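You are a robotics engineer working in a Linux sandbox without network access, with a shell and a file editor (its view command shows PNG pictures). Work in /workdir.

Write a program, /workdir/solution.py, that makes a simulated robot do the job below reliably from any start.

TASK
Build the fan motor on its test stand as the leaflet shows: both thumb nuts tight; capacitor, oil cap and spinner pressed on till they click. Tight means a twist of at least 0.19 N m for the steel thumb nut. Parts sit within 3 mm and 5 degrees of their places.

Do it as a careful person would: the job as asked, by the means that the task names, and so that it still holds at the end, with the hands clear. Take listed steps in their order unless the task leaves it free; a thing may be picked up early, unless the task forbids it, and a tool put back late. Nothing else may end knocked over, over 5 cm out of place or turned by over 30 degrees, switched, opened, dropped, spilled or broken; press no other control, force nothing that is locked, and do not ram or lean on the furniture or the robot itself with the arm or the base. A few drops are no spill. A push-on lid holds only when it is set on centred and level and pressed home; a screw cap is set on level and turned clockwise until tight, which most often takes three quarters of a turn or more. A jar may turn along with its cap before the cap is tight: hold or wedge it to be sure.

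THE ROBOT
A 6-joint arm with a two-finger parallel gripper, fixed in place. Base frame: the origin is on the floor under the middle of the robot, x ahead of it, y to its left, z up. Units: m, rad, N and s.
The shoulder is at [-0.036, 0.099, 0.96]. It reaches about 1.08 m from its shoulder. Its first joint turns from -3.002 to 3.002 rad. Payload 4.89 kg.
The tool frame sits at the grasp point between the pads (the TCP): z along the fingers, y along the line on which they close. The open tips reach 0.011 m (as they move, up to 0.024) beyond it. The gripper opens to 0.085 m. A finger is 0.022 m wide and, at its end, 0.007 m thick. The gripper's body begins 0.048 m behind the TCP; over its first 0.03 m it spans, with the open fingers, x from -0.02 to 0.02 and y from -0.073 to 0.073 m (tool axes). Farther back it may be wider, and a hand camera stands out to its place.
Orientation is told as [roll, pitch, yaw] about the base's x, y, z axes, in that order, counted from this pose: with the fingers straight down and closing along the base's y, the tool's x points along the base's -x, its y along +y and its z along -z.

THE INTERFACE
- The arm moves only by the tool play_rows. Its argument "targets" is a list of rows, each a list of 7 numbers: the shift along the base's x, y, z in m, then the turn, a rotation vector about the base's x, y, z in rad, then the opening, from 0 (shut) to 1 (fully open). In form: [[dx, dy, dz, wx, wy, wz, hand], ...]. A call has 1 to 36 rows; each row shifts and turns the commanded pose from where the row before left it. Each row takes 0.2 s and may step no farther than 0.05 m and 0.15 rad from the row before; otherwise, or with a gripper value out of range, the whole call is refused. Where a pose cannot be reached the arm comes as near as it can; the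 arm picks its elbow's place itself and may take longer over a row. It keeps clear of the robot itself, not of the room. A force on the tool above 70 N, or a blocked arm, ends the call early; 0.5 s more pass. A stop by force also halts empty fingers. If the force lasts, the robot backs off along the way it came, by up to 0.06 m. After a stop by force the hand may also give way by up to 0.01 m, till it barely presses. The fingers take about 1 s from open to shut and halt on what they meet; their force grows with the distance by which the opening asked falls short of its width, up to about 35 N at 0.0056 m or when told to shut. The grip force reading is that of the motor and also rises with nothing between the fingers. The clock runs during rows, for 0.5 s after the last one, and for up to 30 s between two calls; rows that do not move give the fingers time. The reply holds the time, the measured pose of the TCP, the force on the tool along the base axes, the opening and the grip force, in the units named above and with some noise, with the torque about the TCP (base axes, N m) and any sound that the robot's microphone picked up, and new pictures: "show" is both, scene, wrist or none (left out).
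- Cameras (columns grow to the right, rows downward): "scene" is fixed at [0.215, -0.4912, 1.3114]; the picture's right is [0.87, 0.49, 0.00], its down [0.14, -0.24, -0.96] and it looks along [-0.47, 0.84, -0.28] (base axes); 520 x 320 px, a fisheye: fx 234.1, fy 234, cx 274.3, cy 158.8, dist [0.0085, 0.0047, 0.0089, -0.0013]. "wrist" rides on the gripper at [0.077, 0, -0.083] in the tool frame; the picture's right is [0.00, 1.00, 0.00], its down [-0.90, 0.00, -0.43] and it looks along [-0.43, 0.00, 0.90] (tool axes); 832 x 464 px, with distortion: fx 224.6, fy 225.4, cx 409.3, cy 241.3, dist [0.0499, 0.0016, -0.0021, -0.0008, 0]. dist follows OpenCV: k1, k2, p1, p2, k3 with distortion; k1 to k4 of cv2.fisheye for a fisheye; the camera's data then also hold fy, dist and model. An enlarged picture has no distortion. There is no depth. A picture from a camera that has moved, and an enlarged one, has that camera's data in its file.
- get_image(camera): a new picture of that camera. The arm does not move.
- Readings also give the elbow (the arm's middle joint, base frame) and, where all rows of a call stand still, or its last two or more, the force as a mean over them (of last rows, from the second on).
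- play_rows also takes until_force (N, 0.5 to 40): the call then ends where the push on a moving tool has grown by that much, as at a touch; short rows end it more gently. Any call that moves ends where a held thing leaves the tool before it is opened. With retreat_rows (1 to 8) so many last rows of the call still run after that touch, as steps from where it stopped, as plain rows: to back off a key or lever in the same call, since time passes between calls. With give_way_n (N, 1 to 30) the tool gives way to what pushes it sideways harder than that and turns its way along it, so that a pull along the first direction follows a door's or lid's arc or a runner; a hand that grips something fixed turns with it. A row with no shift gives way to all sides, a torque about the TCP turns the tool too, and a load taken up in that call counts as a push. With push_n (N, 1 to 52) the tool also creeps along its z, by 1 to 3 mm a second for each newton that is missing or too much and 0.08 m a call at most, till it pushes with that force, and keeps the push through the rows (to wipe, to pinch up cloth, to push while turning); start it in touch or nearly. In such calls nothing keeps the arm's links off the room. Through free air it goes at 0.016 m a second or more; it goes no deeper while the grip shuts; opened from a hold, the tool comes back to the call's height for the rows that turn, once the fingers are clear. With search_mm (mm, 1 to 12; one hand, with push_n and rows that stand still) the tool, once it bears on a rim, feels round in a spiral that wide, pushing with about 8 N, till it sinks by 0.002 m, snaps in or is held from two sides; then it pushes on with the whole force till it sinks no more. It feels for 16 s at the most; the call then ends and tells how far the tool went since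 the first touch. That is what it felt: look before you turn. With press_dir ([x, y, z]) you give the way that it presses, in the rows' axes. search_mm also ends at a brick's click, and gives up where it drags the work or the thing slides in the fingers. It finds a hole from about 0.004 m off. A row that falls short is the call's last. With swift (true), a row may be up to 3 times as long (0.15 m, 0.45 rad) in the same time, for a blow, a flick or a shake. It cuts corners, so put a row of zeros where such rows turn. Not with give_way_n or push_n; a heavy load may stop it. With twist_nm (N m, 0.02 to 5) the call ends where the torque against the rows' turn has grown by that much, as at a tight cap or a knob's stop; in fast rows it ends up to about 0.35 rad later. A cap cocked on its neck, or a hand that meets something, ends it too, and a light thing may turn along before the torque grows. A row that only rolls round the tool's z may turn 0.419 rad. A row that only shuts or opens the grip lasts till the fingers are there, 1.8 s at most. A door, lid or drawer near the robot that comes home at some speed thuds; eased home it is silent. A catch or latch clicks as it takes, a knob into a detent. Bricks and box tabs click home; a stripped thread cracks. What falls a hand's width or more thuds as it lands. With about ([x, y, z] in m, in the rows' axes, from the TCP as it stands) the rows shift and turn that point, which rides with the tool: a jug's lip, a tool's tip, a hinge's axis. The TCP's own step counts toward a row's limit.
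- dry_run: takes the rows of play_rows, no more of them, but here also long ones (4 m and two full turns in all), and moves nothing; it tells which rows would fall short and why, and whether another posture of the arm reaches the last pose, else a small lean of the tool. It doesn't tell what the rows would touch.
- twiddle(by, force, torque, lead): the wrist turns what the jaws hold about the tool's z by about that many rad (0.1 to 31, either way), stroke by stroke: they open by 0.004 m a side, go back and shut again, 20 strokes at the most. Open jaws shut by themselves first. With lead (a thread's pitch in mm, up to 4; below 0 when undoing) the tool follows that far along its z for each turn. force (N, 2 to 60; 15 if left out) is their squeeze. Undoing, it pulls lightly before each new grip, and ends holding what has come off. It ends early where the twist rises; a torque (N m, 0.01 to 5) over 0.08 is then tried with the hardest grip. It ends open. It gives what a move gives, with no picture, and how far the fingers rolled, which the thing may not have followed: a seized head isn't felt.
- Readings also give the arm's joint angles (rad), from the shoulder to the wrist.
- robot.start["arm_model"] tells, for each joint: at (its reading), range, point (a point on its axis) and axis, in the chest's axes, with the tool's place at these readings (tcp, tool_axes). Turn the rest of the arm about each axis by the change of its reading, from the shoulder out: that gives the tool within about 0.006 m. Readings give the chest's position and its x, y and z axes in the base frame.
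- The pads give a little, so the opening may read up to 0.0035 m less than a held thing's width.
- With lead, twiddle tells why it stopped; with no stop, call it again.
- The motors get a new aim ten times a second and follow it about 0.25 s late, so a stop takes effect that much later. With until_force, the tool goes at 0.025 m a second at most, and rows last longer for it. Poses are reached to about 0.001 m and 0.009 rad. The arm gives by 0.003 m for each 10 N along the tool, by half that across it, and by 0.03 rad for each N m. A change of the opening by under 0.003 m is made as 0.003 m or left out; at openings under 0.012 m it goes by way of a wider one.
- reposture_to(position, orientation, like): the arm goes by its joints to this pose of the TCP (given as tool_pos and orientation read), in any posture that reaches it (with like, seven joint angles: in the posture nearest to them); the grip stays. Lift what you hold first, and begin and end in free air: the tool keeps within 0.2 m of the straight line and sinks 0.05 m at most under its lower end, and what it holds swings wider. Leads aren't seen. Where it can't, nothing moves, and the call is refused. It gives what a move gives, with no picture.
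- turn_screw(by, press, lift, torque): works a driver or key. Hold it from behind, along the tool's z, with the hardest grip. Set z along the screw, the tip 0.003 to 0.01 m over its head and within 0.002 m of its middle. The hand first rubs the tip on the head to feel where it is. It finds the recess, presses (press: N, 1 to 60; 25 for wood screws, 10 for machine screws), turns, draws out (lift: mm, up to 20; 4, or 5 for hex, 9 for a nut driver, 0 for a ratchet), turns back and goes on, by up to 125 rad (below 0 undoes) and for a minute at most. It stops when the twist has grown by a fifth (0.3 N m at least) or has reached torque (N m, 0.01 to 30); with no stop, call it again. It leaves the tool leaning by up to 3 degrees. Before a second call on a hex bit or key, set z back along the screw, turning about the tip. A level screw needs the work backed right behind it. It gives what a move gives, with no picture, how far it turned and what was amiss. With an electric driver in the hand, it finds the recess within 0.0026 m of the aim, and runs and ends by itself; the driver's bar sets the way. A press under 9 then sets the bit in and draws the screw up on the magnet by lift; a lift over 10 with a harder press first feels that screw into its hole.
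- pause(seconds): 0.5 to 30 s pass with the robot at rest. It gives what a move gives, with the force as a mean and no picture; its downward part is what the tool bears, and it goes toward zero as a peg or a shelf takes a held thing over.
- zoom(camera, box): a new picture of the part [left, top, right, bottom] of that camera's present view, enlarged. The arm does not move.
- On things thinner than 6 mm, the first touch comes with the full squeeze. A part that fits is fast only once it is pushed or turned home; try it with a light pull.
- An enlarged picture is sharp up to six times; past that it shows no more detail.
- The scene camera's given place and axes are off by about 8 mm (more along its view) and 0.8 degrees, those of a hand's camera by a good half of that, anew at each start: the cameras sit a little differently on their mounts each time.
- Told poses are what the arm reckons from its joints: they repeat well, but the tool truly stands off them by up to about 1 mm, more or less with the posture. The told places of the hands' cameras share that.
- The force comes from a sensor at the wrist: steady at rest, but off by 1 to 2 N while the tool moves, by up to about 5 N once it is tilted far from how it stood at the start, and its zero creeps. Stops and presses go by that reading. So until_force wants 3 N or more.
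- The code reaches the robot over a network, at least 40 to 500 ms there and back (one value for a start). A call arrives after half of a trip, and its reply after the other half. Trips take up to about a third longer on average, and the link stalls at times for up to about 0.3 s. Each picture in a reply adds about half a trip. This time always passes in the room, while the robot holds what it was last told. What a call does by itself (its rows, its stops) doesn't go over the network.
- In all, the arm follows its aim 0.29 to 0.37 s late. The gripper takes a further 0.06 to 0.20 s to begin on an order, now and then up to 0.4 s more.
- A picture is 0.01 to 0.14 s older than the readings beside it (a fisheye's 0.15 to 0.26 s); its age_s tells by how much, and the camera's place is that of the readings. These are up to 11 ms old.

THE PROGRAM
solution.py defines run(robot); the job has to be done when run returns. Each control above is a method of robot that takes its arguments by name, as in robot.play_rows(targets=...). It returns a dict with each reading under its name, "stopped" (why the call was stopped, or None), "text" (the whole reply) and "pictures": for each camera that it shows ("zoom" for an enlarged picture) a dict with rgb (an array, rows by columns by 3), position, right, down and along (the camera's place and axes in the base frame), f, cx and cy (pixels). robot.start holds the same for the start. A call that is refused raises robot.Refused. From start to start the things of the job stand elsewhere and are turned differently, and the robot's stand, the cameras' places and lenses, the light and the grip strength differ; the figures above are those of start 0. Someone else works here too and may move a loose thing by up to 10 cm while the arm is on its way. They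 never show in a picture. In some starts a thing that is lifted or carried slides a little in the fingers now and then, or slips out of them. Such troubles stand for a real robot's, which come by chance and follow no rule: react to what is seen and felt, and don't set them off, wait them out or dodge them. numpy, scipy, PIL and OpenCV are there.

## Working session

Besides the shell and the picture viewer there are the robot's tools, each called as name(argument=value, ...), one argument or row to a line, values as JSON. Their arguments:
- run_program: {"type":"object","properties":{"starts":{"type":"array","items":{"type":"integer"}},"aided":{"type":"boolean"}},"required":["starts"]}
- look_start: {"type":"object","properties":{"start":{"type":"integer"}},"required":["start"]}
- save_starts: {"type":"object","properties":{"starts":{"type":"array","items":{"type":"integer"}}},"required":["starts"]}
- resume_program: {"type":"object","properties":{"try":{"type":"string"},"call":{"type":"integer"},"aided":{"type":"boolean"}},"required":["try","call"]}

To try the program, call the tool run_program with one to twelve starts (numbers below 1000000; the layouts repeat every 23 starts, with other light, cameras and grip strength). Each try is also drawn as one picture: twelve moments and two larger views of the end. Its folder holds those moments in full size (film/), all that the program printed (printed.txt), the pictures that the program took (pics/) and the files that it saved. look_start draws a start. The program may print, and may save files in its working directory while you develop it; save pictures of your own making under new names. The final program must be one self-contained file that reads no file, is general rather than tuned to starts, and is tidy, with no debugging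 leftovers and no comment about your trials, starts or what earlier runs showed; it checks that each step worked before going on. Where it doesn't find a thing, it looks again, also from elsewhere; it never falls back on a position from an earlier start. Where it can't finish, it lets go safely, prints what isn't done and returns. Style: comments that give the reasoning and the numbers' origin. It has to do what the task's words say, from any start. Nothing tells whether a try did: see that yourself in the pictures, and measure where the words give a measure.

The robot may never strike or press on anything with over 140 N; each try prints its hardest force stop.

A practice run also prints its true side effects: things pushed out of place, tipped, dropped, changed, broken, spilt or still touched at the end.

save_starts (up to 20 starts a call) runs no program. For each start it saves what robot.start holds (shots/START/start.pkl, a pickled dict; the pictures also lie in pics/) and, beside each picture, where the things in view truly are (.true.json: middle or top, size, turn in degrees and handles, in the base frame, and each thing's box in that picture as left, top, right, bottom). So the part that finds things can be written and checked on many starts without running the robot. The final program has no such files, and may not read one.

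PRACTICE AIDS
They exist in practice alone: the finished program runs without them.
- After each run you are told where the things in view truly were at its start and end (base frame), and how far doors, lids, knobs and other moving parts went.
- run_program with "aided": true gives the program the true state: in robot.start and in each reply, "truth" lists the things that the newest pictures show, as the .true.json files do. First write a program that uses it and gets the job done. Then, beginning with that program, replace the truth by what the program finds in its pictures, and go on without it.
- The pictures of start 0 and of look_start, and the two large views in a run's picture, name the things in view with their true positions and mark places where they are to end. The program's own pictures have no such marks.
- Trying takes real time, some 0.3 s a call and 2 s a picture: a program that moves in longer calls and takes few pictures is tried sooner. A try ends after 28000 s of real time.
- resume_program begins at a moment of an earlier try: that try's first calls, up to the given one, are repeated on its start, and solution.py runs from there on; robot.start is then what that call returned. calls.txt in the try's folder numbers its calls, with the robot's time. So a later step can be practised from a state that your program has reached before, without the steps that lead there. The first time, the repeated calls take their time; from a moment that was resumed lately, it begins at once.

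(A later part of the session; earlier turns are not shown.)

```bash
cd /workdir && cat src/40_shape.py src/50_parts.py
```

```text
# -------------------------------------------------------------------- shapes

def circle(r, z, x=0.0, count=48):
    return np.array([x, 0, z]) + r * heading(np.arange(count + 1) * 2 * np.pi / count)


def octagon(length, width, chamfer=0.0):
    a, b = length / 2, width / 2
    half = [(a, chamfer - b), (a, b - chamfer), (a - chamfer, b), (chamfer - a, b)]
    half = np.array(half if chamfer else half[:2])
    return np.vstack([half, -half])


def beads(line, spacing, least=1):
    """Evenly spaced points along a polyline, and the stretch of line that each stands for."""
    run = np.r_[0, np.cumsum(np.linalg.norm(np.diff(line, axis=0), axis=1))]
    marks = np.linspace(0, run[-1], 2 * max(int(np.ceil(run[-1] / spacing)), least) + 1)
    points = np.stack([np.interp(marks, run, line[:, k]) for k in range(3)], -1)
    return points[1::2], np.diff(points[::2], axis=0)


class Shape:
    """A thing as upright tubes (x, y, radius, low, high), convex blocks (outline, low, high),
    a dome (radius, low, high) and further lines that show on it; given in mm, kept in m."""

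    def __init__(self, tubes=(), blocks=(), dome=None, lines=(), sheets=()):
        self.tubes = np.reshape(tubes, (-1, 5)) * MM
        self.blocks = [(outline * MM, low * MM, high * MM) for outline, low, high in blocks]
        self.dome = None if dome is None else np.array(dome) * MM
        self.sheets = [sheet * MM for sheet in sheets]
        lines = [line * MM for line in lines] + self.sheets
        for x, y, r, low, high in self.tubes:
            lines += [circle(r, z) + [x, y, 0] for z in ((low,) if dome else (low, high))]
        for outline, low, high in self.blocks:
            for a, b in zip(outline, np.roll(outline, -1, 0)):
                corners = np.array([[*a, low], [*b, low], [*b, high], [*a, high]])
                lines += [corners[:2], corners[1:3], corners[2:]]
        self.skin, self.sparse = self.cover(2 * MM), self.cover(4 * MM)
        low, high = self.skin.min(0), self.skin.max(0)
        self.height, self.middle = high[2], (low + high) / 2
        self.radius = np.linalg.norm(self.skin - self.middle, axis=1).max()
        self.spacing = np.clip(self.radius / 9, 1.2 * MM, 4 * MM)
        marks = [beads(line, self.spacing, min(len(line) // 3, 16)) for line in lines]
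        self.points, self.along = map(np.vstack, zip(*marks))

    def cover(self, spacing):
        """Points all over the surface."""
        def hull(rim, low, high):
            rings = [rim * [1, 1, 0] + z * UP for z in
                     np.linspace(low, high, int((high - low) / spacing) + 2)]
            return [beads(ring, spacing)[0] for ring in rings] + lid(rings[0]) + lid(rings[-1])

        def lid(rim):
            middle = rim[:-1].mean(0)
            count = int(np.linalg.norm(rim - middle, axis=1).max() / spacing) + 1
            return [beads(middle + (rim - middle) * k / count, spacing)[0]
                    for k in range(1, count + 1)]

        points = [ring for sheet in self.sheets for ring in lid(sheet)]
        for x, y, r, low, high in self.tubes:
            points += hull(circle(r, 0) + [x, y, 0], low, high)
        for outline, low, high in self.blocks:
            points += hull(np.pad(np.vstack([outline, outline[:1]]), ((0, 0), (0, 1))), low, high)
        if self.dome is not None:
            r, low, high = self.dome
            points += [beads(circle(r * np.cos(a), low + (high - low) * np.sin(a)), spacing)[0]
                       for a in np.linspace(0.2, 1.5, 7)]
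        return np.vstack(points)

    def edges(self, eye):
        """Points and stretches of the edges seen from an eye; hidden ones have no length."""
        eye = eye[..., None, :]
        lead = eye.shape[:-2]
        points, along = [self.points], [self.along]
        for x, y, r, low, high in self.tubes:
            up, stretch = beads(np.array([[x, y, low], [x, y, high]]), self.spacing)
            dx, dy = eye[..., 0] - x, eye[..., 1] - y
            graze = np.arccos(np.minimum(r / np.hypot(dx, dy), 1))
            points += [up + r * heading(np.arctan2(dy, dx) + side * graze) for side in (-1, 1)]
            along += [stretch] * 2
        if self.dome is not None:
            r, low, high = self.dome
            size = np.array([r, r, high - low])
            sight = (eye - low * UP) / size
            far = np.linalg.norm(sight, axis=-1, keepdims=True)
            axes = np.swapaxes(frame(sight[..., 0, :], np.array([0.6, 0.8, 0.01])), -1, -2)
            rim, stretch = (v @ axes * np.sqrt(1 - far ** -2) for v in beads(circle(1, 0), 0.13))
            rim = rim + sight / far ** 2
            points.append(rim * size + low * UP)
            along.append(stretch * size * (rim[..., 2:] > 0))
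        points, along = (np.concatenate([np.broadcast_to(p, lead + p.shape[-2:]) for p in part], -2)
                         for part in (points, along))
        return points, along * ~self.hides(points, eye)[..., None]

    def contains(self, points, grow):
        """Whether each point lies within the tubes and blocks, grown by so much."""
        z, inside = points[..., 2], np.zeros(points.shape[:-1], bool)
        for x, y, r, low, high in self.tubes:
            inside |= (np.hypot(points[..., 0] - x, points[..., 1] - y) < r + grow) & (
                z > low - grow) & (z < high + grow)
        for outline, low, high in self.blocks:
            normals = unit(np.roll(outline, -1, 0) - outline)[:, ::-1] * [1, -1]
            inside |= (points[..., :2] @ normals.T < dot(outline, normals) + grow).all(-1) & (
                z > low - grow) & (z < high + grow)
        return inside

    def hides(self, points, eye, skin=0.15 * MM):
        """Whether the line from each point to the eye runs through the shape."""
        x, y, z = np.moveaxis(points, -1, 0)
        dx, dy, dz = np.moveaxis(eye - points, -1, 0) + 1e-9
        hidden = np.zeros(dx.shape, bool)

        def crosses(low, high, enter, leave):
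            a, b = (low + skin - z) / dz, (high - skin - z) / dz
            return (np.maximum(np.maximum(np.minimum(a, b), enter), 0)
                    < np.minimum(np.minimum(np.maximum(a, b), leave), 1))

        for cx, cy, r, low, high in self.tubes:
            a, b = dx * dx + dy * dy, (x - cx) * dx + (y - cy) * dy
            half = np.sqrt(np.maximum(b * b - a * ((x - cx) ** 2 + (y - cy) ** 2 - (r - skin) ** 2), 0))
            hidden |= crosses(low, high, (-b - half) / a, (-b + half) / a)
        for outline, low, high in self.blocks:
            enter, leave = 0.0, 1.0
            for corner, (ey, ex) in zip(outline, unit(np.roll(outline, -1, 0) - outline) * [-1, 1]):
                rate = dx * ex + dy * ey
                t = ((corner[0] - x) * ex + (corner[1] - y) * ey - skin) / rate
                enter = np.maximum(enter, np.where(rate < 0, t, 0))
                leave = np.minimum(leave, np.where(rate > 0, t, 1))
            hidden |= crosses(low, high, enter, leave)
        return hidden


def outline_in(view, shape, T):
    """A shape's edges in a view: points, their pixels, the edges' normals and lengths in pixels."""
    points, along = shape.edges(at(inv(T), view.eye))
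    pixels = view.project(apply(T, points))
    run = (view.project(apply(T, points + 0.01 * along)) - pixels) * 100
    length = np.linalg.norm(run, axis=-1) * view.shows(pixels)
    return apply(T, points), pixels, unit(run[..., ::-1] * [-1, 1]), length


def nearest_edge(view, pixels, normals, reach):
    """Along each normal: how many pixels off the likeliest edge lies, and how clear it is (0..1)."""
    offsets = np.arange(-reach - 2, reach + 3.0)
    line = pixels[:, None] + offsets[:, None] * normals[:, None]
    left, middle, right = (sample(view.tone, line + k * normals[:, None, ::-1] * [-1, 1])
                           for k in (-2, 0, 2))
    tone = (left + middle + right) / 3
    across = np.linalg.norm(tone[:, 3:-1] - tone[:, 1:-3], axis=2)
    along = np.linalg.norm((right - left)[:, 2:-2], axis=2) / 2
    # Grain makes steps of up to 0.025; an edge more than some 25 degrees askew is another one.
    clear = np.clip((across - 0.025) / 0.1, 0, 1) * np.clip(2.5 - 4 * along / (across + 1e-6), 0, 1)
    # The edge's place is read on the plain scale; the logarithm would draw it to the dark side.
    slope = np.linalg.norm(np.exp(tone[:, 2:]) - np.exp(tone[:, :-2]), axis=2)
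    clear *= (slope[:, 1:-1] >= slope[:, :-2]) & (slope[:, 1:-1] > slope[:, 2:])
    best = (clear * np.exp(-(offsets[2:-2] / reach) ** 2)).argmax(1)
    rows = np.arange(len(best))
    fine = peak_offset(*(slope[rows, best + k] for k in range(3)))
    return best - reach + np.clip(fine, -0.5, 0.5), clear[rows, best]


def fit_edges(shape, T, views, reach=3 * MM, stiffness=None, screens=(), rounds=7):
    """Draws a pose onto the edges in the views; returns it with the edges' support.

    stiffness holds the pose to its start: one over the expected error, for three shifts and
    three turns in the base frame. screens are (shape, pose) pairs that may hide it.
    The support is the share of its edges that the views bear out.
    """
    hold = np.diag([1 / 0.03] * 3 + [1 / 0.5] * 3) if stiffness is None else stiffness
    hold = hold.T @ hold
    moved = np.zeros(6)
    for band in np.r_[np.geomspace(reach, 0.5 * MM, rounds - 1), 0.5 * MM]:
        centre = at(T, shape.middle)
        terms, found, total = [], 0.0, 1e-9
        for view in views:
            points, pixels, normals, length = outline_in(view, shape, T)
            for screen, S in (*screens, *view.screens):
                length = length * ~screen.hides(apply(inv(S), points), at(inv(S), view.eye))
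            points, pixels, normals, length = (v[length > 0.3] for v in (points, pixels, normals, length))
            if len(points) < 8:
                continue
            scale = view.scale(centre)
            width = max(band * scale, 2.0)
            off, clear = nearest_edge(view, pixels, normals, int(np.ceil(width)))
            flat = (pixels - view.centre) / view.f
            pull = np.c_[normals, -dot(normals, flat)] @ view.pose[:3, :3].T * view.scale(points)[:, None]
            terms.append((np.c_[pull, np.cross(points - centre, pull)], off, clear * length, width, scale))
            found += np.sum(length / scale * clear * np.exp(-(off / (0.6 * width)) ** 2))
            total += np.sum(length / scale)
        step = np.zeros(6)
        for _ in range(4):
            H, g = hold.copy(), -hold @ moved
            for J, off, weight, width, scale in terms:
                # Each edge point counts as good to 0.5 mm for each millimetre of its length.
                w = weight / (1 + ((off - J @ step) / (0.35 * width)) ** 2) / scale ** 3 / (0.5 * MM) ** 2 / MM
                H += (J.T * w) @ J
                g += (J.T * w) @ off
            step = np.linalg.solve(H, g)
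        moved += step
        T = pose(turn(step[3:]), centre + step[:3]) @ shift(*-centre) @ T
    return T, found / total


def play_of(shape, T, pivot, shifts, turns):
    """The stiffness for fit_edges of a pose that may be off by these shifts, and by these
    rotation vectors about a pivot, and hardly in any other way."""
    lever = at(T, shape.middle) - pivot
    moves = np.array([[*s, 0, 0, 0] for s in shifts] + [[*np.cross(t, lever), *t] for t in turns])
    return np.linalg.inv(np.linalg.cholesky(moves.T @ moves + np.diag([0.1 * MM] * 3 + [0.002] * 3) ** 2))


def edge_responses(view, centre, cell, half):
    """Around a point, at one pixel to the cell: how clearly an edge runs each of eight ways."""
    k = 1 / (cell * view.scale(centre))
    corner = view.project(centre) - half / k
    tone = cv2.GaussianBlur(view.tone, (0, 0), 0.4 / k) if k < 0.7 else view.tone
    tone = cv2.warpAffine(tone, k * np.c_[np.eye(2), -corner], (2 * half + 1,) * 2,
                          borderMode=cv2.BORDER_REPLICATE)
    gx, gy = (cv2.Sobel(tone, cv2.CV_32F, *d) / 4 for d in ((1, 0), (0, 1)))
    xx, xy, yy = dot(gx, gx), dot(gx, gy), dot(gy, gy)
    clear = np.clip((np.sqrt(xx + yy) - 0.04) / 0.14, 0, 1)
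    maps = []
    for c, s, _ in heading(np.arange(8) * np.pi / 8):
        share = (c * c * xx + 2 * c * s * xy + s * s * yy) / (xx + yy + 1e-9)
        found = np.float32(clear * share ** 6)
        maps.append(0.4 * found + 0.6 * cv2.dilate(found, np.ones((3, 3))))
    return np.uint8(255 * np.array(maps)), corner, k


def scan(shape, turns, core, centre, span, views, keep=4):
    """Tries a shape in all these turns, with its core anywhere within span of a centre."""
    cell = np.clip(shape.radius / 18, 0.8 * MM, 3 * MM)
    steps = int(np.ceil(span / cell))
    offsets = cell * np.mgrid[(slice(-steps, steps + 1),) * 3].reshape(3, -1).T
    offsets = offsets[np.linalg.norm(offsets, axis=1) <= 1.05 * steps * cell]
    poses = pose(turns, centre - turns @ core)
    scores = np.zeros((len(poses), len(offsets)), np.float32)
    reach = steps + 2
    for view in views:
        half = int(1.3 * (shape.radius + np.linalg.norm(core - shape.middle)) / cell) + reach
        maps, corner, k = edge_responses(view, centre, cell, half)
        patches = np.lib.stride_tricks.sliding_window_view(maps, (2 * reach + 1,) * 2, (1, 2))
        moves = (view.project(centre + offsets) - view.project(centre)) * k
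        du, dv = np.clip(np.rint(moves).astype(int) + reach, 0, 2 * reach).T
        for first in range(0, len(poses), 200):
            _, pixels, normals, length = outline_in(view, shape, poses[first:first + 200])
            # Each outline is thinned to 64 points, evenly by length.
            run = np.cumsum(length, axis=1)
            picks = (run[:, None] < run[:, -1:, None] * (np.arange(64)[:, None] + 0.5) / 64).sum(2)
            pixels, normals = (np.take_along_axis(v, picks[..., None], 1) for v in (pixels, normals))
            way = np.rint(np.arctan2(normals[..., 1], normals[..., 0]) * 8 / np.pi).astype(int) % 8
            u, v = np.clip(np.rint((pixels - corner) * k).astype(int) - reach, 0, 2 * (half - reach)).T
            share = patches[way, v.T, u.T].sum(1, dtype=np.uint16)[:, dv, du] / (64 * 255)
            scores[first:first + 200] += (share - 0.25) * np.sqrt(run[:, -1:] * k)
    place, best = scores.argmax(1), scores.max(1)
    poses[:, :3, 3] += offsets[place]
    probes = apply(poses, shape.middle + shape.radius * np.array([[0, 0, 0], [1, 0, 0], [0, 0, 1]]))
    chosen = []
    while len(chosen) < keep and np.isfinite(best).any():
        chosen.append(best.argmax())
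        best[np.linalg.norm(probes - probes[chosen[-1]], axis=2).max(1) < 0.4 * shape.radius] = -np.inf
    return poses[chosen]


# ----------------------------------------------------------------- the parts
# Sizes in mm, measured on the parts themselves. Each part's origin is the middle of its foot
# as it sits in the motor, and brackets and stator have their holes on the x axis.

STUDS = (-36, 36)
SOCKET = (64, -40)


class Kind:
    """A kind of part.

    colour, patch: it shows a patch of this colour and radius (mm) around its core.
    clear: the share of its edges that shows at least when it is in plain view.
    folds: it looks the same after a turn about z by 2 pi / folds (0: by any turn).
    reversible: it may go in either way up. fixed: it stands flat on the bench.
    vague: by how many degrees the pictures may mislead about its tilt.
    """

    def __init__(self, name, shape, colour, patch, clear, folds=0, reversible=False, fixed=False,
                 core=None, vague=2.5):
        self.name, self.shape, self.colour = name, shape, colour
        self.patch, self.clear, self.vague = patch * MM, clear, vague * DEG
        self.folds, self.reversible, self.fixed = folds, reversible, fixed
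        self.core = shape.middle if core is None else core * MM * UP
        # Ranges of tilt, in lots; the likelier lots are searched first.
        if fixed:
            lots = [[(0, 0)]]
        elif folds:
            lots = [[(0, 20)], [(20, 60)], [(60, 100)]] + [[(100, 180)]] * (not reversible)
        else:
            lots = [[(0, 0), (0, 180)]]
        self.tilts = [np.array(lot) * DEG for lot in lots]

    def turns(self, least, most):
        """Rotations that cover all tilts between two angles, finely enough for a scan."""
        fine = np.clip(6 * MM / self.shape.radius, 4 * DEG, 15 * DEG)
        step = 1.8 * fine if self.folds else fine
        most = min(most, 90 * DEG) if self.reversible else most
        axes = [np.cos(tilt) * UP + np.sin(tilt) * heading(azimuth)
                for tilt in np.linspace(least, most, int(np.ceil((most - least) / step)) + 1)
                for azimuth in np.linspace(0, 2 * np.pi, int(2 * np.pi * np.sin(tilt) / step) + 1, False)]
        tilts = swing(UP, np.array(axes) + [1e-6, 0, 0])
        yaws = np.arange(0, 2 * np.pi / self.folds, fine) if self.folds else np.zeros(1)
        return (tilts[:, None] @ spin(yaws)[:, :3, :3]).reshape(-1, 3, 3)


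def ring(radius, height, bore):
    return Shape([(0, 0, radius, 0, height)], lines=[circle(bore, 0), circle(bore, height)])


def bracket(plate, posts):
    """A plate 6 thick with a bearing seat on top and a post round each hole."""
    seat = plate + 12
    return Shape([(x, 0, 7, *posts) for x in STUDS] + [(0, 0, 12, plate + 6, seat)],
                 [(octagon(88, 36), plate, plate + 6)],
                 lines=[circle(3.45, z, x) for x in STUDS for z in (0, max(posts[1], plate + 6))]
                 + [circle(8.05, seat), circle(4.7, plate)])


def blade(quarter):
    edge = np.array([(13, 5.6, 5.3), (30, 20.4, 5.7), (47, 34.4, 6.8), (59, 37.2, 7.3),
                     (69.3, 27.6, 4.7), (74.2, 15, 2.5)])
    rim = np.vstack([edge[:1], edge * [1, -1, -1], [(76, 0, 0)], edge[::-1]]) + 10.5 * UP
    return apply(spin(quarter * np.pi / 2), rim)


STAND = Kind("test stand", Shape(
    [(x, 0, 2.9, 13, 103.5) for x in STUDS] + [(*SOCKET, 16.5, 13, 23.8)],
    [(octagon(169.6, 120), 0, 13)], lines=[circle(13.2, 23.8) + [*SOCKET, 0]]),
    "slate", 60, 0.58, folds=1, fixed=True, core=4)
# The two boards that the parts are laid out on, with their pegs, rails, posts and block.
BOARDS = (
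    Kind("stator board", Shape(
        [(x, -100, 2.5, 9, 17) for x in (-90, -30, 30, 90)] + [(x, -35, 7, 9, 15) for x in (-90, -30)],
        [(octagon(240, 249.6), 0, 9)] + [(octagon(8, 50) + (x, -35), 9, 16) for x in (38, 82)]),
        "pine", 90, 0.4, folds=1, fixed=True, core=2),
    Kind("rotor board", Shape(
        [(-90, 0.5, 3, 9, 17), (40, 55.5, 2.7, 9, 19.5)],
        [(octagon(249.6, 269), 0, 9), (octagon(50, 50) + (-90, 76), 9, 30.5)],
        lines=[circle(6.5, 30.5) + (-90, 76, 0)]), "pine", 90, 0.4, folds=1, fixed=True, core=2))
CAPACITOR = Kind("capacitor", Shape(
    [(0, 0, 12.9, 0, 40)], lines=[circle(12.9, 21.8), circle(12.9, 32.1)]), "blue", 20, 0.58)
MOUNT = Kind("rubber mount", ring(9, 14, 3.4), "grey", 9, 0.7, reversible=True)
REAR = Kind("red bracket", bracket(0, (6, 24)), "red", 30, 0.65, folds=2, core=8)
BEARING = Kind("bearing", ring(7.8, 14, 4.1), "bronze", 8, 0.7, reversible=True)
FELT = Kind("felt ring", ring(14, 7, 8.1), "white", 14, 0.8, reversible=True)
STATOR = Kind("stator", Shape(
    [(0, 0, 27.7, 0.5, 7), (0, 0, 27.7, 25, 31.5)], [(octagon(86, 58, 15), 7, 25)],
    lines=[circle(3.45, z, x) for x in STUDS for z in (7, 25)] + [circle(21.3, z) for z in (0.5, 31.5)]),
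    "copper", 34, 0.55, folds=2, reversible=True, core=20)
ROTOR = Kind("rotor", Shape(
    [(0, 0, 3.6, 0, 19), (0, 0, 18.6, 19, 43), (0, 0, 3.8, 43, 81), (0, 0, 2.7, 81, 120)]),
    "grey", 22, 0.47, core=33)
SPACER = Kind("spacer", ring(7.1, 11, 4.2), "yellow", 8, 0.7, reversible=True)
FRONT = Kind("silver bracket", bracket(15, (0, 15)), "grey", 30, 0.62, folds=2, core=16)
NUT = Kind("thumb nut", Shape(
    [(0, 0, 7, 0, 8), (0, 0, 12.5, 8, 19)], lines=[circle(3.2, 0), circle(3.2, 19)]),
    "grey", 12, 0.68, core=13)
CAP = Kind("oil cap", Shape(
    [(0, 0, 17.15, 0, 17)], lines=[circle(4.8, 17), circle(14.5, 0)]), "grey", 17, 0.75)
FAN = Kind("fan blade", Shape(
    [(0, 0, 15, 0, 28)], lines=[circle(3, 0), circle(3, 28)], sheets=[blade(k) for k in range(4)]),
    "teal", 65, 0.62, folds=4, core=5)
SPINNER = Kind("spinner", Shape(
    [(0, 0, 11, 0, 11.5)], dome=(11, 11.5, 20.3), lines=[circle(3, 0)]), "white", 11, 0.62,
    vague=22)

# The kit in the order of search: bold and plain things first, so that they cannot be taken for others.
KIT = ((FAN, 1), (REAR, 1), (CAPACITOR, 1), (SPACER, 1), (FELT, 2), (STATOR, 1), (FRONT, 1),
       (CAP, 1), (ROTOR, 1), (NUT, 2), (MOUNT, 2), (SPINNER, 1), (BEARING, 2))
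```

```bash
cd /workdir && cat src/55_find.py
```

```text
# ------------------------------------------------------------- finding parts
# A colour is told by a = log(red / green) and b = log(green / blue). Shade hardly changes
# them, and a colour cast only shifts them; they are shifted back until felt is at (0, 0).

LEVEL = np.diag([30, 30, 30, 1e5, 1e5, 2.0])    # holds a fit upright
FLAT = np.diag([30, 30, 1e5, 1e5, 1e5, 2.0])    # and at its height, too
BENCH_COLOUR = np.array([0.40, 0.43])
STAND_COLOUR = np.array([-0.13, -0.03])
COLOURS = {
    "slate": lambda a, b: (abs(a + 0.135) < 0.05) & (abs(b + 0.03) < 0.065),
    "grey": lambda a, b: (abs(a + 0.005) < 0.075) & (abs(b + 0.105) < 0.09),
    "white": lambda a, b: (abs(a) < 0.07) & (abs(b - 0.02) < 0.085),
    "red": lambda a, b: (a > 0.45) & (b < 0.25 * a),
    "teal": lambda a, b: (a < -0.3) & (abs(b + 0.05) < 0.15),
    "blue": lambda a, b: b < -0.3,
    "yellow": lambda a, b: (abs(a - 0.15) < 0.19) & (b > a + 0.45),
    "bronze": lambda a, b: (a > 0.25) & (b > a + 0.19) & (b < a + 0.7),
    "copper": lambda a, b: (a > 0.5) & (b > 0.55 * a) & (b < a + 0.2),
    "pine": lambda a, b: (abs(a - 0.16) < 0.1) & (abs(b - 0.27) < 0.15),
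    "wood": lambda a, b: (a > 0.085) & (b > 0.45 * a + 0.08),
}


def chroma(rgb):
    tone = np.log(cv2.GaussianBlur(rgb.astype(np.float32), (0, 0), 1.3) + 8)
    return tone[..., :2] - tone[..., 1:]


def cast_by_bench(pictures):
    """The colour cast, from the commonest brown in some pictures: that of the bench top."""
    colours = np.vstack([chroma(rgb)[::4, ::4].reshape(-1, 2) for rgb in pictures])
    middle = BENCH_COLOUR + [0.05, 0.12]    # workshop light is warm
    for radius in (0.2, 0.15, 0.1):
        near = np.linalg.norm(colours - middle, axis=1) < radius
        middle = np.median(colours[near], axis=0) if near.any() else middle
    return middle - BENCH_COLOUR


def cast_by_stand(views, stand):
    """The colour cast, more exactly, from the stand's plain plate."""
    spots = apply(stand, np.mgrid[-70:71:10, -45:46:10, 13:14].reshape(3, -1).T * MM)
    seen = [sample(chroma(view.rgb), view.project(spots)[None])[0][view.shows(view.project(spots))]
            for view in views]
    return np.median(np.vstack(seen), axis=0) - STAND_COLOUR


def paints(rgb, cast):
    """For each colour, the pixels that have it. Glare has no colour: it is steel or pale pine."""
    a, b = np.moveaxis(chroma(rgb) - cast, -1, 0)
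    masks = {name: np.uint8(test(a, b)) for name, test in COLOURS.items()}
    masks["grey"] |= (rgb.min(2) > 240) | (rgb.min(2) > 215) & masks["white"]
    pale = (rgb[..., 0] > 235) & (b > 0.12)
    masks["pine"] |= pale
    masks["ground"] = masks["wood"] | masks["slate"] | pale
    return masks


def disc(radius):
    return cv2.getStructuringElement(cv2.MORPH_ELLIPSE, (2 * int(radius) + 1,) * 2)


def silhouette(view, points, grow):
    """The pixels that a thing covers, from the points of its skin."""
    mask = np.zeros(view.rgb.shape[:2], np.uint8)
    pixels = view.project(points)
    shown = view.shows(pixels, 0)
    if shown.any():
        u, v = np.rint(pixels[shown]).astype(int).T
        mask[v, u] = 1
        mask = cv2.dilate(mask, disc((grow + 1.3 * MM) * view.scale(points[shown].mean(0))))
    return mask


def best_views(views, point, radius, most=5):
    """The views that show the most of a ball, from as many sides as can be."""
    def margin(view):
        pixel = view.project(point)
        return min(*pixel, *(view.size - pixel)) / abs(view.scale(point)) / radius

    left, chosen = sorted((v for v in views if margin(v) > 0.3), key=margin, reverse=True), []
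    while left and len(chosen) < most:
        chosen.append(max(left, key=lambda v: min(margin(v), 1) * min(
            [angle(v.eye - point, other.eye - point) for other in chosen] + [0.5])))
        left.remove(chosen[-1])
    return chosen


class Thing:
    """A part, a board or the stand, where it is."""

    def __init__(self, kind, T, support=1.0):
        self.kind, self.pose, self.support = kind, T, support
        self.fitted = False

    @property
    def centre(self):
        return at(self.pose, self.kind.core)

    @property
    def skin(self):
        return apply(self.pose, self.kind.shape.skin)


def screens(point, radius, things):
    """The things that may hide something of this radius at this point."""
    return [(t.kind.shape, t.pose) for t in things if t.kind not in BOARDS and np.linalg.norm(
        at(t.pose, t.kind.shape.middle) - point) < t.kind.shape.radius + radius + 0.02]


def spot_stand(view, bench):
    """Where a wide view shows a slate patch in a ring of wood, and how clearly (0 to 1)."""
    paint, middle = paints(view.rgb, cast_by_bench([view.rgb])), view.on_level(view.size / 2, bench)
    grid = Grid(middle - 0.6, middle + 0.6, 5 * MM)
    score = 1
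    for mask, kernel in ((paint["slate"], disc(11)),
                         (paint["wood"] | paint["pine"], disc(28) - np.pad(disc(22), 6))):
        score = score * cv2.filter2D(np.float32(view.from_above(mask, grid, bench)), -1, kernel / kernel.sum())
    _, best, _, cell = cv2.minMaxLoc(score)
    return best, grid.points(cell, bench)


class Search:
    """Looks for parts in a set of views: colour proposes a place, and edges decide."""

    def __init__(self, views, bench, cast, known=(), stray=0.17):
        """Parts are sought no farther than stray from the boards and the stand."""
        self.views, self.bench, self.known, self.stray = views, bench, [], stray
        corners = np.vstack([view.footprint(bench) for view in views])
        middle = np.median(corners, axis=0)
        self.grid = Grid(np.maximum(corners.min(0), middle - 0.65),
                         np.minimum(corners.max(0), middle + 0.65), 2 * MM)
        self.paint = {view: paints(view.rgb, cast) for view in views}
        self.taken = {view: np.zeros(view.rgb.shape[:2], np.uint8) for view in views}
        for thing in known:
            self.add(thing)
        self.backdrop = {view: self.wide_areas(view) for view in views}

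    def add(self, thing):
        """Takes a thing as known. Parts may lie on a board, the stand's plate or the fan."""
        self.known.append(thing)
        if thing.kind not in (FAN, *BOARDS):
            skin = thing.skin[thing.kind.shape.skin[:, 2] > (15 * MM if thing.kind is STAND else -1)]
            for view in self.views:
                self.taken[view] |= silhouette(view, skin, 1 * MM)

    def wide_areas(self, view):
        """What is not wood and is wider than any part: floor, mat, leaflet, the hand itself."""
        cell = 3 * MM * view.scale(view.on_level(view.size / 2, self.bench))
        other = 1 - (self.paint[view]["ground"] | self.taken[view])
        other = cv2.resize(np.float32(other), None, fx=1 / cell, fy=1 / cell, interpolation=cv2.INTER_AREA)
        wide = np.uint8(cv2.GaussianBlur(other * (1 - cv2.resize(
            self.paint[view]["teal"], other.shape[::-1])), (0, 0), 8) > 0.66)
        joined = cv2.morphologyEx(np.uint8(other > 0.5), cv2.MORPH_OPEN, disc(1))
        for _ in range(24):
            wide = cv2.dilate(wide, np.ones((3, 3))) & joined
        return cv2.resize(cv2.dilate(wide, disc(1)), tuple(view.size), interpolation=cv2.INTER_NEAREST)

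    def share(self, masks, z, grid=None):
        """For each cell at height z, the share of the views in which it is marked."""
        grid = grid or self.grid
        seen, marked = np.zeros((2, *grid.shape), np.float32)
        for view, mask in zip(self.views, masks):
            flat = view.from_above(mask + 1, grid, z)
            seen += flat > 0
            marked += flat > 1
        return marked / (seen + 0.5) * (seen > 1)

    def seeds(self, kind):
        """Places where the views agree on a patch of the part's colour and size, clearest first."""
        masks = [self.paint[view][kind.colour] & ~self.taken[view] for view in self.views]
        if kind.colour in ("grey", "white"):
            masks = [mask & ~self.backdrop[view] for view, mask in zip(self.views, masks)]
        levels = self.bench + np.arange(8, 64, 4) * MM
        sigma, strength = 0.6 * kind.patch / self.grid.cell, []
        for z in levels:
            agreed = self.share(masks, z) ** 2
            strength.append(cv2.GaussianBlur(agreed, (0, 0), sigma)
                            - cv2.GaussianBlur(agreed, (0, 0), 2 * sigma))
        level, best = np.argmax(strength, axis=0), np.max(strength, axis=0)
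        peaks = (best == cv2.dilate(best, np.ones((2 * int(1.5 * sigma) + 1,) * 2))) & (best > 0.004)
        seeds = [self.grid.points([u, v], levels[level[v, u]])
                 for v, u in sorted(np.argwhere(peaks), key=lambda cell: -best[tuple(cell)])]
        homes = np.vstack([thing.skin[::20] for thing in self.known if thing.kind.fixed])
        return [seed for seed in seeds if np.linalg.norm(homes - seed, axis=1).min() < self.stray]

    def slab(self, kind):
        """The stand or a board, or None: each large patch of its colour is tried turned four ways."""
        agreed = self.share([self.paint[view][kind.colour] for view in self.views], self.bench + 0.01)
        agreed = cv2.morphologyEx(np.uint8(agreed > 0.4), cv2.MORPH_OPEN, disc(3))
        things = []
        for contour in cv2.findContours(agreed, cv2.RETR_EXTERNAL, cv2.CHAIN_APPROX_NONE)[0]:
            middle, size, yaw = cv2.minAreaRect(contour)
            middle = self.grid.points(middle, self.bench)
            free = all(np.linalg.norm(t.centre - middle) > 0.1 for t in self.known if t.kind.fixed)
            if min(size) * self.grid.cell < 1.2 * kind.patch or not free:
                continue
            rough = [shift(*middle) @ spin(yaw * DEG + k * np.pi / 2) for k in range(4)]
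            rough += list(scan(kind.shape, kind.turns(0, 0), kind.core, middle + kind.core, 0.03,
                               best_views(self.views, middle, kind.patch, 9)))
            for T in rough:
                T[2, 3] = self.bench
                things.append(Thing(kind, *fit_edges(kind.shape, T, self.views, 8 * MM, FLAT, rounds=9)))
        best = max(things, key=lambda thing: thing.support, default=None)
        return best if best and best.support > 0.6 * kind.clear else None

    def stands_out(self, thing, views):
        """Whether a thing shows its colour, and the bench or something known shows around it."""
        contrast, ground = [], []
        for view in views:
            inner = silhouette(view, thing.skin, 0) > self.taken[view]
            outer = silhouette(view, thing.skin, 7 * MM) > silhouette(view, thing.skin, 2 * MM)
            if inner.any() and outer.any():
                paint = self.paint[view]
                contrast.append(paint[thing.kind.colour][inner].mean() - paint[thing.kind.colour][outer].mean())
                ground.append((paint["ground"] | paint["teal"] | self.taken[view])[outer].mean())
        return len(ground) > 0 and np.mean(contrast) > 0.06 and np.mean(ground) > 0.35

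    def settle(self, kind, T, views):
        """Fits a rough pose; what nearly stands upright is also tried as standing quite upright."""
        shape, hiding = kind.shape, screens(at(T, kind.core), kind.shape.radius, self.known)
        reach = max(2 * MM, shape.radius / 14)
        things = [Thing(kind, *fit_edges(shape, T, views, reach, screens=hiding))]
        T = things[0].pose
        if angle(T[:3, 2], UP) < kind.vague:
            T = pose(swing(T[:3, 2], UP) @ T[:3, :3], at(T, kind.core)) @ shift(*-kind.core)
            T, support = fit_edges(shape, T, views, reach, LEVEL, hiding)
            things.append(Thing(kind, T, support + 0.03))
        return [t for t in things if -2 * MM < t.skin[:, 2].min() - self.bench < 32 * MM]

    def recognise(self, kind, seed, tilts, guesses=()):
        """The best pose of a kind of part near a seed, or None."""
        views = best_views(self.views, seed, kind.patch)
        if len(views) < 2:
            return None
        poses = list(guesses)
        for least, most in tilts:
            poses += list(scan(kind.shape, kind.turns(least, most), kind.core,
                               seed - min(0.25 * kind.patch, 8 * MM) * UP, 4 * MM + 0.4 * kind.patch,
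                               views, 4 if most else 1))
        best = max((thing for T in poses for thing in self.settle(kind, T, views)),
                   key=lambda thing: thing.support, default=None)
        if best and best.support > 0.55 * kind.clear and self.stands_out(best, views):
            return best
        return None

    def find(self, kind, count, thorough):
        """Up to count parts of a kind: only clear ones, or else the best at any tilt."""
        if kind.fixed:
            return [thing for thing in [self.slab(kind)] if thing]
        seeds, found = self.seeds(kind), []
        for tilts in kind.tilts if thorough else kind.tilts[:1]:
            for seed in seeds[:count + (3 if kind.folds else 6)]:
                thing = self.recognise(kind, seed, tilts)
                if thing is None:
                    continue
                rivals = [t for t in found if np.linalg.norm(t.centre - thing.centre) < kind.patch]
                if all(rival.support < thing.support for rival in rivals):
                    found = [t for t in found if t not in rivals] + [thing]
                found.sort(key=lambda t: -t.support)
                if len(found) >= count and found[count - 1].support > kind.clear:
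                    return found[:count]
        return [thing for thing in found if thorough or thing.support > kind.clear][:count]

    def complete(self, wanted):
        """Adds what is lacking of (kind, count) pairs. Doubtful things are left till the end,
        when everything that they might be taken for is known."""
        for thorough in (False, True):
            for kind, count in wanted:
                lacking = count - sum(thing.kind is kind for thing in self.known)
                for thing in self.find(kind, lacking, thorough) if lacking > 0 else ():
                    self.add(thing)
```

```bash
cd /workdir && cat src/60_room.py src/70_steps.py
```

```text
# --------------------------------------------------------- room for the hand

class Hand:
    """The hand in the tool frame, with its fingers anywhere between two openings (mm).

    Sizes of fingers and palm are those of the robot's description; links, camera and the
    housings behind them were measured in pictures of the hand.
    """

    def __init__(self, narrow, wide):
        def pair(depth, inner, outer, low, high):
            outline = octagon(depth, outer - inner)
            return [(outline + (0, side * (inner + outer) / 2), low, high) for side in (-1, 1)]

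        front, back = tip_reach(np.array([narrow, wide]) * MM) / MM
        inner, outer = narrow / 2, wide / 2
        self.fingers = Shape(blocks=pair(22, inner, outer + 7.5, back - 9, front)
                             + pair(22, inner, outer + 14, back - 38, back - 9))
        self.body = Shape([(0, 0, 38, -200, -92)], pair(40, inner + 2, outer + 33, -48, back - 38) + [
            (octagon(40, 132 + wide / 4), -92, -48), (octagon(25, 28) + (-42.5, 0), -119, -83),
            (octagon(64, 28) + (68, 0), -115, -83)])
        corners = [[*corner, front * MM] for block in self.fingers.blocks[:2] for corner in block[0]]
        # Lots of points, each with the step in Terrain.MARGINS that it starts at. The few
        # corners of the tips come first, since they rule out most poses.
        self.lots = [(np.array(corners), 0), (self.fingers.cover(4 * MM), 0), (self.body.cover(10 * MM), 2)]


hand_of = lru_cache(maxsize=None)(Hand)
ANY_HAND = Hand(0, FULL_OPENING / MM)


class Ground:
    """The bench without the kit: its height with what stands on it, and where it is bare."""

    def __init__(self, kin, search, middle):
        self.level, views = search.bench, search.views
        self.grid = grid = Grid(middle - 0.62, middle + 0.62, 1.5 * MM)

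        def agreed(mask_of, least_width):
            masks = [np.uint8(mask_of(view, search.paint[view])) for view in views]
            cells = np.uint8(search.share(masks, self.level, grid) > 0.5)
            cells = cv2.morphologyEx(cells, cv2.MORPH_CLOSE, disc(4))
            return cv2.morphologyEx(cells, cv2.MORPH_OPEN, disc(least_width / 2 / grid.cell))

        # The leaflet and the old fan's housing are brighter in all colours than wood is in red.
        bright = 0.85 * np.median([np.median(view.rgb[..., 0]) for view in views])
        tall = agreed(lambda v, paint: search.backdrop[v] & ~paint["teal"] & (v.rgb.min(2) > bright), 0.012)
        boxes = agreed(lambda v, paint: search.backdrop[v] & paint["red"], 0.03)
        self.bare = agreed(lambda v, paint: paint["wood"], 0.02)
        # Seen from the robot, tall things hide all behind their foot. Behind it they are taken
        # to rise like the leaflet, which leans back by 20 degrees and is 0.26 m high.
        polar = dict(center=tuple(grid.cells(kin.base)), maxRadius=1000)
        tall, bare = (cv2.warpPolar(mask, (1000, 3600), flags=cv2.WARP_FILL_OUTLIERS, **polar)
                      for mask in (tall, self.bare))
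        behind = np.cumsum(np.maximum.accumulate(tall & (np.cumsum(bare, 1) > 60), 1), 1) * grid.cell
        rise = cv2.warpPolar(np.float32(np.minimum(behind / np.tan(20 * DEG), 0.28)), grid.shape[::-1],
                             flags=cv2.WARP_INVERSE_MAP | cv2.WARP_FILL_OUTLIERS, **polar)
        self.top = np.float32(self.level + np.maximum(rise, 0.06 * boxes))


class Terrain:
    """The height of everything on the bench, cell by cell. All counts as solid down to the
    bench, so from a pose that has room the way straight up is free as well."""

    MARGINS = np.array([1.5, 3, 4.5, 7.5, 10.5, 15]) * MM    # sideways
    HEADROOM = np.array([1.5, 1.5, 2, 2.5, 4, 6]) * MM       # and upward, with each of them
    JOINT = 0.058                                            # radius of the wrist's housings

    def __init__(self, kin, ground, things):
        self.kin, self.ground, self.grid, self.top = kin, ground, ground.grid, ground.top.copy()
        for thing in things:
            skin = thing.skin
            np.maximum.at(self.top.ravel(), self.index(skin), skin[:, 2])
        self.top = cv2.morphologyEx(self.top, cv2.MORPH_CLOSE, np.ones((3, 3)))
        self.limits = [(cv2.dilate(self.top, disc(round(margin / self.grid.cell))) + headroom).ravel()
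                       for margin, headroom in zip(self.MARGINS, self.HEADROOM)]
        span = 2 * int(self.JOINT / self.grid.cell) + 1
        self.joint_limit = cv2.dilate(self.top, np.ones((span, span))).ravel() + self.JOINT

    def index(self, points):
        rows, columns = self.grid.shape
        u, v = (np.clip((points[..., k] - self.grid.origin[k]) / self.grid.cell + 0.5, 0, size - 1)
                .astype(int) for k, size in enumerate((columns, rows)))
        return v * columns + u

    def lack(self, points, level):
        """How far points would have to rise to keep a margin."""
        return np.max(self.limits[level][self.index(points)] - points[..., 2], axis=-1)

    def room(self, poses, lots):
        """For each tool pose, how many of four growing margins hand and arm keep."""
        centre, wrist, beside, elbow = self.kin.solve(poses)[2]
        joints = np.stack([centre, wrist, (wrist + beside) / 2]
                          + [beside + k * (elbow - beside) for k in (0, 0.2, 0.4)], 1)
        room = 4 * (joints[..., 2] > self.joint_limit[self.index(joints)]).all(1)
        for points, first in lots:
            alive = np.flatnonzero(room)
            for chunk in np.array_split(alive, len(alive) * len(points) // 300000 + 1):
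                placed = apply(poses[chunk], points)
                cells = self.index(placed)
                kept = sum((placed[..., 2] > limit[cells]).all(1) for limit in self.limits[first:first + 4])
                room[chunk] = np.minimum(room[chunk], kept)
        return room

    def rate(self, poses, lots, rise):
        """The cost of tool poses, infinite where they collide or where the arm cannot also
        reach so far above them. One unit is a slight drawback, five a grave one."""
        flat = poses.reshape(-1, 4, 4)
        cost = np.full(len(flat), np.inf)
        lean = angle(flat[:, :3, 2], -UP)
        fit = np.flatnonzero(lean < 72 * DEG)
        raised = shift(z=rise) @ flat[fit]
        within = self.kin.reaches(flat[fit]) & self.kin.reaches(raised)
        fit, (joints, left, _) = fit[within], self.kin.solve(raised[within])
        cost[fit] = (np.array([np.inf, 4, 1.5, 0.5, 0])[self.room(flat[fit], lots)]
                     + 1.5 * (lean[fit] / (45 * DEG)) ** 3 + 0.2 * abs(joints[:, 5])
                     + 2 * np.maximum(1 - left / 0.025, 0))
        return cost.reshape(poses.shape[:-2])

    def free_spots(self, radius, count=4):
        """Bare places in easy reach where a part may be put down, with their costs."""
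        flat = self.ground.bare & (self.top < self.ground.level + 3 * MM)
        free = cv2.distanceTransform(flat, cv2.DIST_L2, 5)[::6, ::6].ravel() * self.grid.cell
        spots = self.grid.points(np.argwhere(np.ones_like(flat[::6, ::6]))[:, ::-1] * 6, self.ground.level)
        reach = np.linalg.norm((spots - self.kin.base)[:, :2], axis=1)
        cost = np.where(free > radius + 0.02, 25 * np.maximum(0.11 - free, 0) + 8 * abs(reach - 0.72), np.inf)
        chosen = []
        while len(chosen) < count and cost.min() < 4:
            chosen.append((spots[cost.argmin()], cost.min()))
            cost[np.linalg.norm(spots - chosen[-1][0], axis=1) < 0.08] = np.inf
        return chosen


# -------------------------------------------------------------------- grasps

GAP = 3.5    # mm between an open pad and the part


class Grip:
    """A way to pinch a part, in mm: across its y between two heights, where it is so wide and
    flat for such a length; or, endwise, across its z on faces of that width.

    give: how far a soft part is squashed. cost: as in Terrain.rate.
    """

    def __init__(self, kind, width, low, high, length=0, give=0, endwise=False, cost=0):
        self.kind, self.length, self.endwise, self.cost = kind, length, endwise, cost
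        self.face = 0.7 * np.array([width, width]) if endwise else np.array([length, high - low])
        self.frame = pose(turn([np.pi / 2 * endwise, 0, 0]), (low + high) / 2 * MM * UP)
        width = high - low if endwise else width
        self.span = (width - give, width + 2 * GAP)
        self.width, self.opening = width * MM, (width + 2 * GAP) * MM
        # The fingers press with their whole force when asked for 5.6 mm less than a hard part's width.
        self.shut = max(width - (give or 8), 0) * MM

    @property
    def hand(self):
        return hand_of(*self.span)

    @cached_property
    def grasps(self):
        """Tool poses in the part's frame and their costs, best first."""
        pitches = np.array([0, 6, 12, 18, 25, 32, 40, 48, 55, 62, 68, 75, 90, 105, 120, 135, 150, 165])
        pitches = np.r_[pitches, -pitches[1:], 180] if self.kind.folds or not self.endwise else [0, 180]
        pitch, aside, depth = (v.ravel() for v in np.meshgrid(
            np.multiply(pitches, DEG), np.arange(-12, 13, 3.0), np.arange(-15, 22, 1.0)))
        axes = turn(np.outer(np.pi - pitch, [0, 1, 0]))
        tips = aside[:, None] * axes[..., 0] + depth[:, None] * axes[..., 2]
        # Where the face meets the pad, which is 22 wide and 37 long.
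        face = np.mgrid[-0.5:0.5:9j, 0:1, -0.5:0.5:41j].reshape(3, -1).T * np.insert(self.face, 1, 0)
        x, _, z = np.moveaxis((face - tips[:, None]) @ axes, -1, 0)
        met = (abs(x) < 11) & (z < 0) & (z > -37)
        overlap = np.where(met, face[:, 2], -99).max(1) - np.where(met, face[:, 2], 99).min(1)
        off = abs(np.sum(x * met, 1)) / np.maximum(met.sum(1), 1)
        cost = (self.cost + 0.4 * (min(self.face[1], 13) - np.minimum(overlap, 13)) + 0.12 * off
                + 0.03 * (abs(aside) + abs(depth - self.face[1] / 2)) + 0.8 * abs(pitch) * (not self.endwise))
        good = (overlap >= 3.2) & (off < 7.5) & (z.max(1) > -self.face[1] - 6) & (z.min(1) < -3)
        grasps = self.frame @ pose(axes[good], tips[good] * MM) @ shift(z=-tip_reach(self.width))
        # What hangs behind the fingers cannot be seen by the hand camera.
        cost = cost[good] + 80 * np.maximum(-at(inv(grasps), self.kind.shape.middle)[:, 0] - 8 * MM, 0)
        if self.endwise or self.kind.folds and not self.length:
            # The hand may come round the other way, and on a round hub from any side.
            turns = [pose(turn([np.pi, 0, 0]), 2 * self.frame[:3, 3])] if self.endwise else spin(
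                np.arange(45, 360 / self.kind.folds, 45) * DEG)
            grasps = np.vstack([grasps] + [T @ grasps for T in turns])
            cost = np.tile(cost, len(turns) + 1)
        order = np.argsort(cost)
        return grasps[order], cost[order]

    def fits(self, grasps):
        """Whether the hand meets the part with the pads' faces only."""
        hand = hand_of(self.width / MM + 1, self.span[1])
        skin = apply(inv(grasps), self.kind.shape.sparse)
        return ~(hand.fingers.contains(skin, 0.3 * MM) | hand.body.contains(skin, 2 * MM)).any(-1)


GRIPS = (
    Grip(CAPACITOR, 25.8, 0, 40), Grip(CAPACITOR, 25.8, 0, 40, endwise=True),
    Grip(MOUNT, 18, 0, 14, give=4.5), Grip(MOUNT, 18, 0, 14, give=4, endwise=True),
    Grip(REAR, 36, 0, 6, length=88), Grip(REAR, 24, 6, 12, cost=2), Grip(REAR, 24, 0, 12, endwise=True, cost=3),
    Grip(BEARING, 15.6, 0, 14), Grip(BEARING, 15.6, 0, 14, endwise=True),
    Grip(FELT, 28, 0, 7, give=4.5), Grip(STATOR, 58, 7, 25, length=56),
    Grip(ROTOR, 5.4, 81, 120), Grip(ROTOR, 7.6, 43, 81), Grip(ROTOR, 37.2, 19, 43),
    Grip(SPACER, 14.2, 0, 11), Grip(SPACER, 14.2, 0, 11, endwise=True),
    Grip(FRONT, 36, 15, 21, length=88), Grip(FRONT, 24, 21, 27, cost=2),
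    Grip(FRONT, 24, 15, 27, endwise=True, cost=3),
    Grip(NUT, 25, 8, 19), Grip(NUT, 14, 0, 19, endwise=True),
    Grip(CAP, 34.3, 0, 17), Grip(FAN, 30, 0, 28), Grip(SPINNER, 22, 0, 11.5))

Move = namedtuple("Move", "cost price grip start pick goal place")


def likenesses(kind, flips=False):
    """The moves that leave a part looking the same."""
    turns = spin(np.linspace(0, 2 * np.pi, kind.folds or 24, endpoint=False))
    if flips and kind.reversible:
        return np.vstack([turns, turns @ pose(turn([np.pi, 0, 0]), kind.shape.height * UP)])
    return turns


def way_out(tool):
    """The steepest way up that runs along the pads, so that open fingers leave a part untouched."""
    closing = tool[..., :3, 1]
    return unit(UP - closing * closing[..., 2:])


def best_move(terrain, thing, goals, rise, shunned=()):
    """The best way to take a thing to one of some (poses, cost) goals in one grasp, or None.

    The arm must reach so far above the goal, too. Picks like the shunned ones are avoided.
    """
    def rate(poses, grip, rise):
        cost = terrain.rate(poses, grip.hand.lots, rise) + 6 * abs(poses[..., 2, 1])
        askew = np.isfinite(cost) & (abs(poses[..., 2, 1]) > 0.1)
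        backed = pose(p=0.02 * way_out(poses[askew])) @ poses[askew]
        cost[askew] += np.where(terrain.room(backed, grip.hand.lots) > 0, 0, np.inf)
        return cost

    starts = thing.pose @ likenesses(thing.kind, flips=True)
    ends = np.vstack([poses for poses, _ in goals])
    prices = np.concatenate([[price] * len(poses) for poses, price in goals])
    best = None
    for grip in (grip for grip in GRIPS if grip.kind is thing.kind):
        for first in range(0, len(grip.grasps[0]), 40):
            grasps, cost = (v[first:first + 40] for v in grip.grasps)
            if best and cost[0] + prices.min() + 0.5 > best.cost:
                break
            picks = starts[:, None] @ grasps
            taking = rate(picks, grip, 0.035)
            for tried in shunned:
                taking += 3 * (np.linalg.norm(picks[..., :3, :3] - tried[:3, :3], axis=(2, 3)) < 0.6)
            usable = np.isfinite(taking).any(0)
            usable[usable] = grip.fits(grasps[usable])
            if not usable.any():
                continue
            grasps, cost, taking = grasps[usable], cost[usable], taking[:, usable]
            giving = rate(ends[:, None] @ grasps, grip, rise) + prices[:, None]
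            total = cost + taking.min(0) + giving.min(0)
            k = total.argmin()
            if total[k] < (best.cost if best else np.inf):
                i, j = taking[:, k].argmin(), giving[:, k].argmin()
                best = Move(total[k], prices[j], grip, starts[i], picks[i, usable][k], ends[j], ends[j] @ grasps[k])
    return best


def stopovers(terrain, thing):
    """Poses in which a part may be put down to be taken anew, with their costs."""
    kind, goals = thing.kind, []
    yaws = spin(np.arange(0, 360, 15) * DEG)
    for spot, cost in terrain.free_spots(kind.shape.radius):
        attitudes = [] if kind is ROTOR else [(yaws, 0)]
        if not kind.folds and kind.shape.height < 21 * MM:
            # A squat part topples beyond some 45 degrees, so from 25 it settles on its foot.
            attitudes += [(yaws @ pose(turn([0, side * 25 * DEG, 0])), 1.5) for side in (-1, 1)]
        for aside in (-45, 0, 45):
            # Failing that it may lie with its top toward the robot, where a leaning hand comes from.
            facing = terrain.kin.azimuth(spot) + np.pi + aside * DEG
            lying = (spin(facing - np.arctan2(*thing.pose[1::-1, 2])) @ thing.pose if kind.folds
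                     else pose(frame(heading(facing), UP)))
            attitudes.append((lying @ likenesses(kind), 6 + abs(aside) / 45))
        for poses, price in attitudes:
            foot = at(poses, kind.shape.middle)
            foot[:, 2] = apply(poses[0], kind.shape.sparse)[:, 2].min()
            goals.append((pose(p=spot - foot) @ poses, cost + price))
    return goals


def plan(terrain, thing, goals, rise, shunned=()):
    """The next move toward some goals, and whether it gets there; else it is a stopover."""
    direct = best_move(terrain, thing, goals, rise, shunned)
    if direct and direct.cost < 9:
        return direct, True
    stop = best_move(terrain, thing, stopovers(terrain, thing), 0.03, shunned)
    if stop and direct:
        onward = best_move(terrain, Thing(thing.kind, stop.goal), goals, rise)
        if not onward or stop.cost - stop.price + onward.cost > direct.cost:
            stop = None
    return (stop, False) if stop else (direct, True)


# ---------------------------------------------------------------- the leaflet

class Step:
    """A part and its place on the stand, in mm.

    z: the height of its foot when it is home. entry: the same when it first meets stud, shaft
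    or seat. slides: it may be let go this far above home, where the palm would meet the stud's
    or the shaft's end, and slides the rest. turns: the last stretch, which it is screwed down.
    """

    def __init__(self, kind, z, entry, x=0, y=0, on_shaft=False, slides=0, clicks=False, turns=0):
        self.kind, self.on_shaft, self.clicks = kind, on_shaft, clicks
        self.place = shift(x * MM, y * MM, z * MM)
        self.rise, self.slides, self.turns = (entry - z) * MM, slides * MM, turns * MM

    def goals(self, stand):
        """Where the part may be let go, with the costs."""
        above = np.arange(0, self.slides + 1e-6, 4 * MM)
        return [(stand @ self.place @ shift(z=self.turns + z) @ likenesses(self.kind), (z > 0) + 60 * z)
                for z in above]


ROTOR_STEP = Step(ROTOR, 29.5, 57.5)
STEPS = (
    Step(CAPACITOR, 13, 24, *SOCKET, clicks=True),
    *(Step(MOUNT, 13.5, 104, x, slides=16) for x in STUDS),
    Step(REAR, 27.5, 104),
    Step(BEARING, 33.2, 39.5),
    Step(FELT, 39.5, 47.2),
    Step(STATOR, 45, 97),
    ROTOR_STEP,
    Step(SPACER, 72.5, 150, on_shaft=True, slides=12),
    Step(FRONT, 69.5, 135, on_shaft=True),
    *(Step(NUT, 91, 104, x, turns=5.3) for x in STUDS),
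    Step(BEARING, 91, 150, on_shaft=True),
    Step(FELT, 97, 150, on_shaft=True),
    Step(CAP, 90.3, 150, on_shaft=True, clicks=True),
    Step(FAN, 111.2, 150, on_shaft=True),
    Step(SPINNER, 141, 150, on_shaft=True, clicks=True))
```

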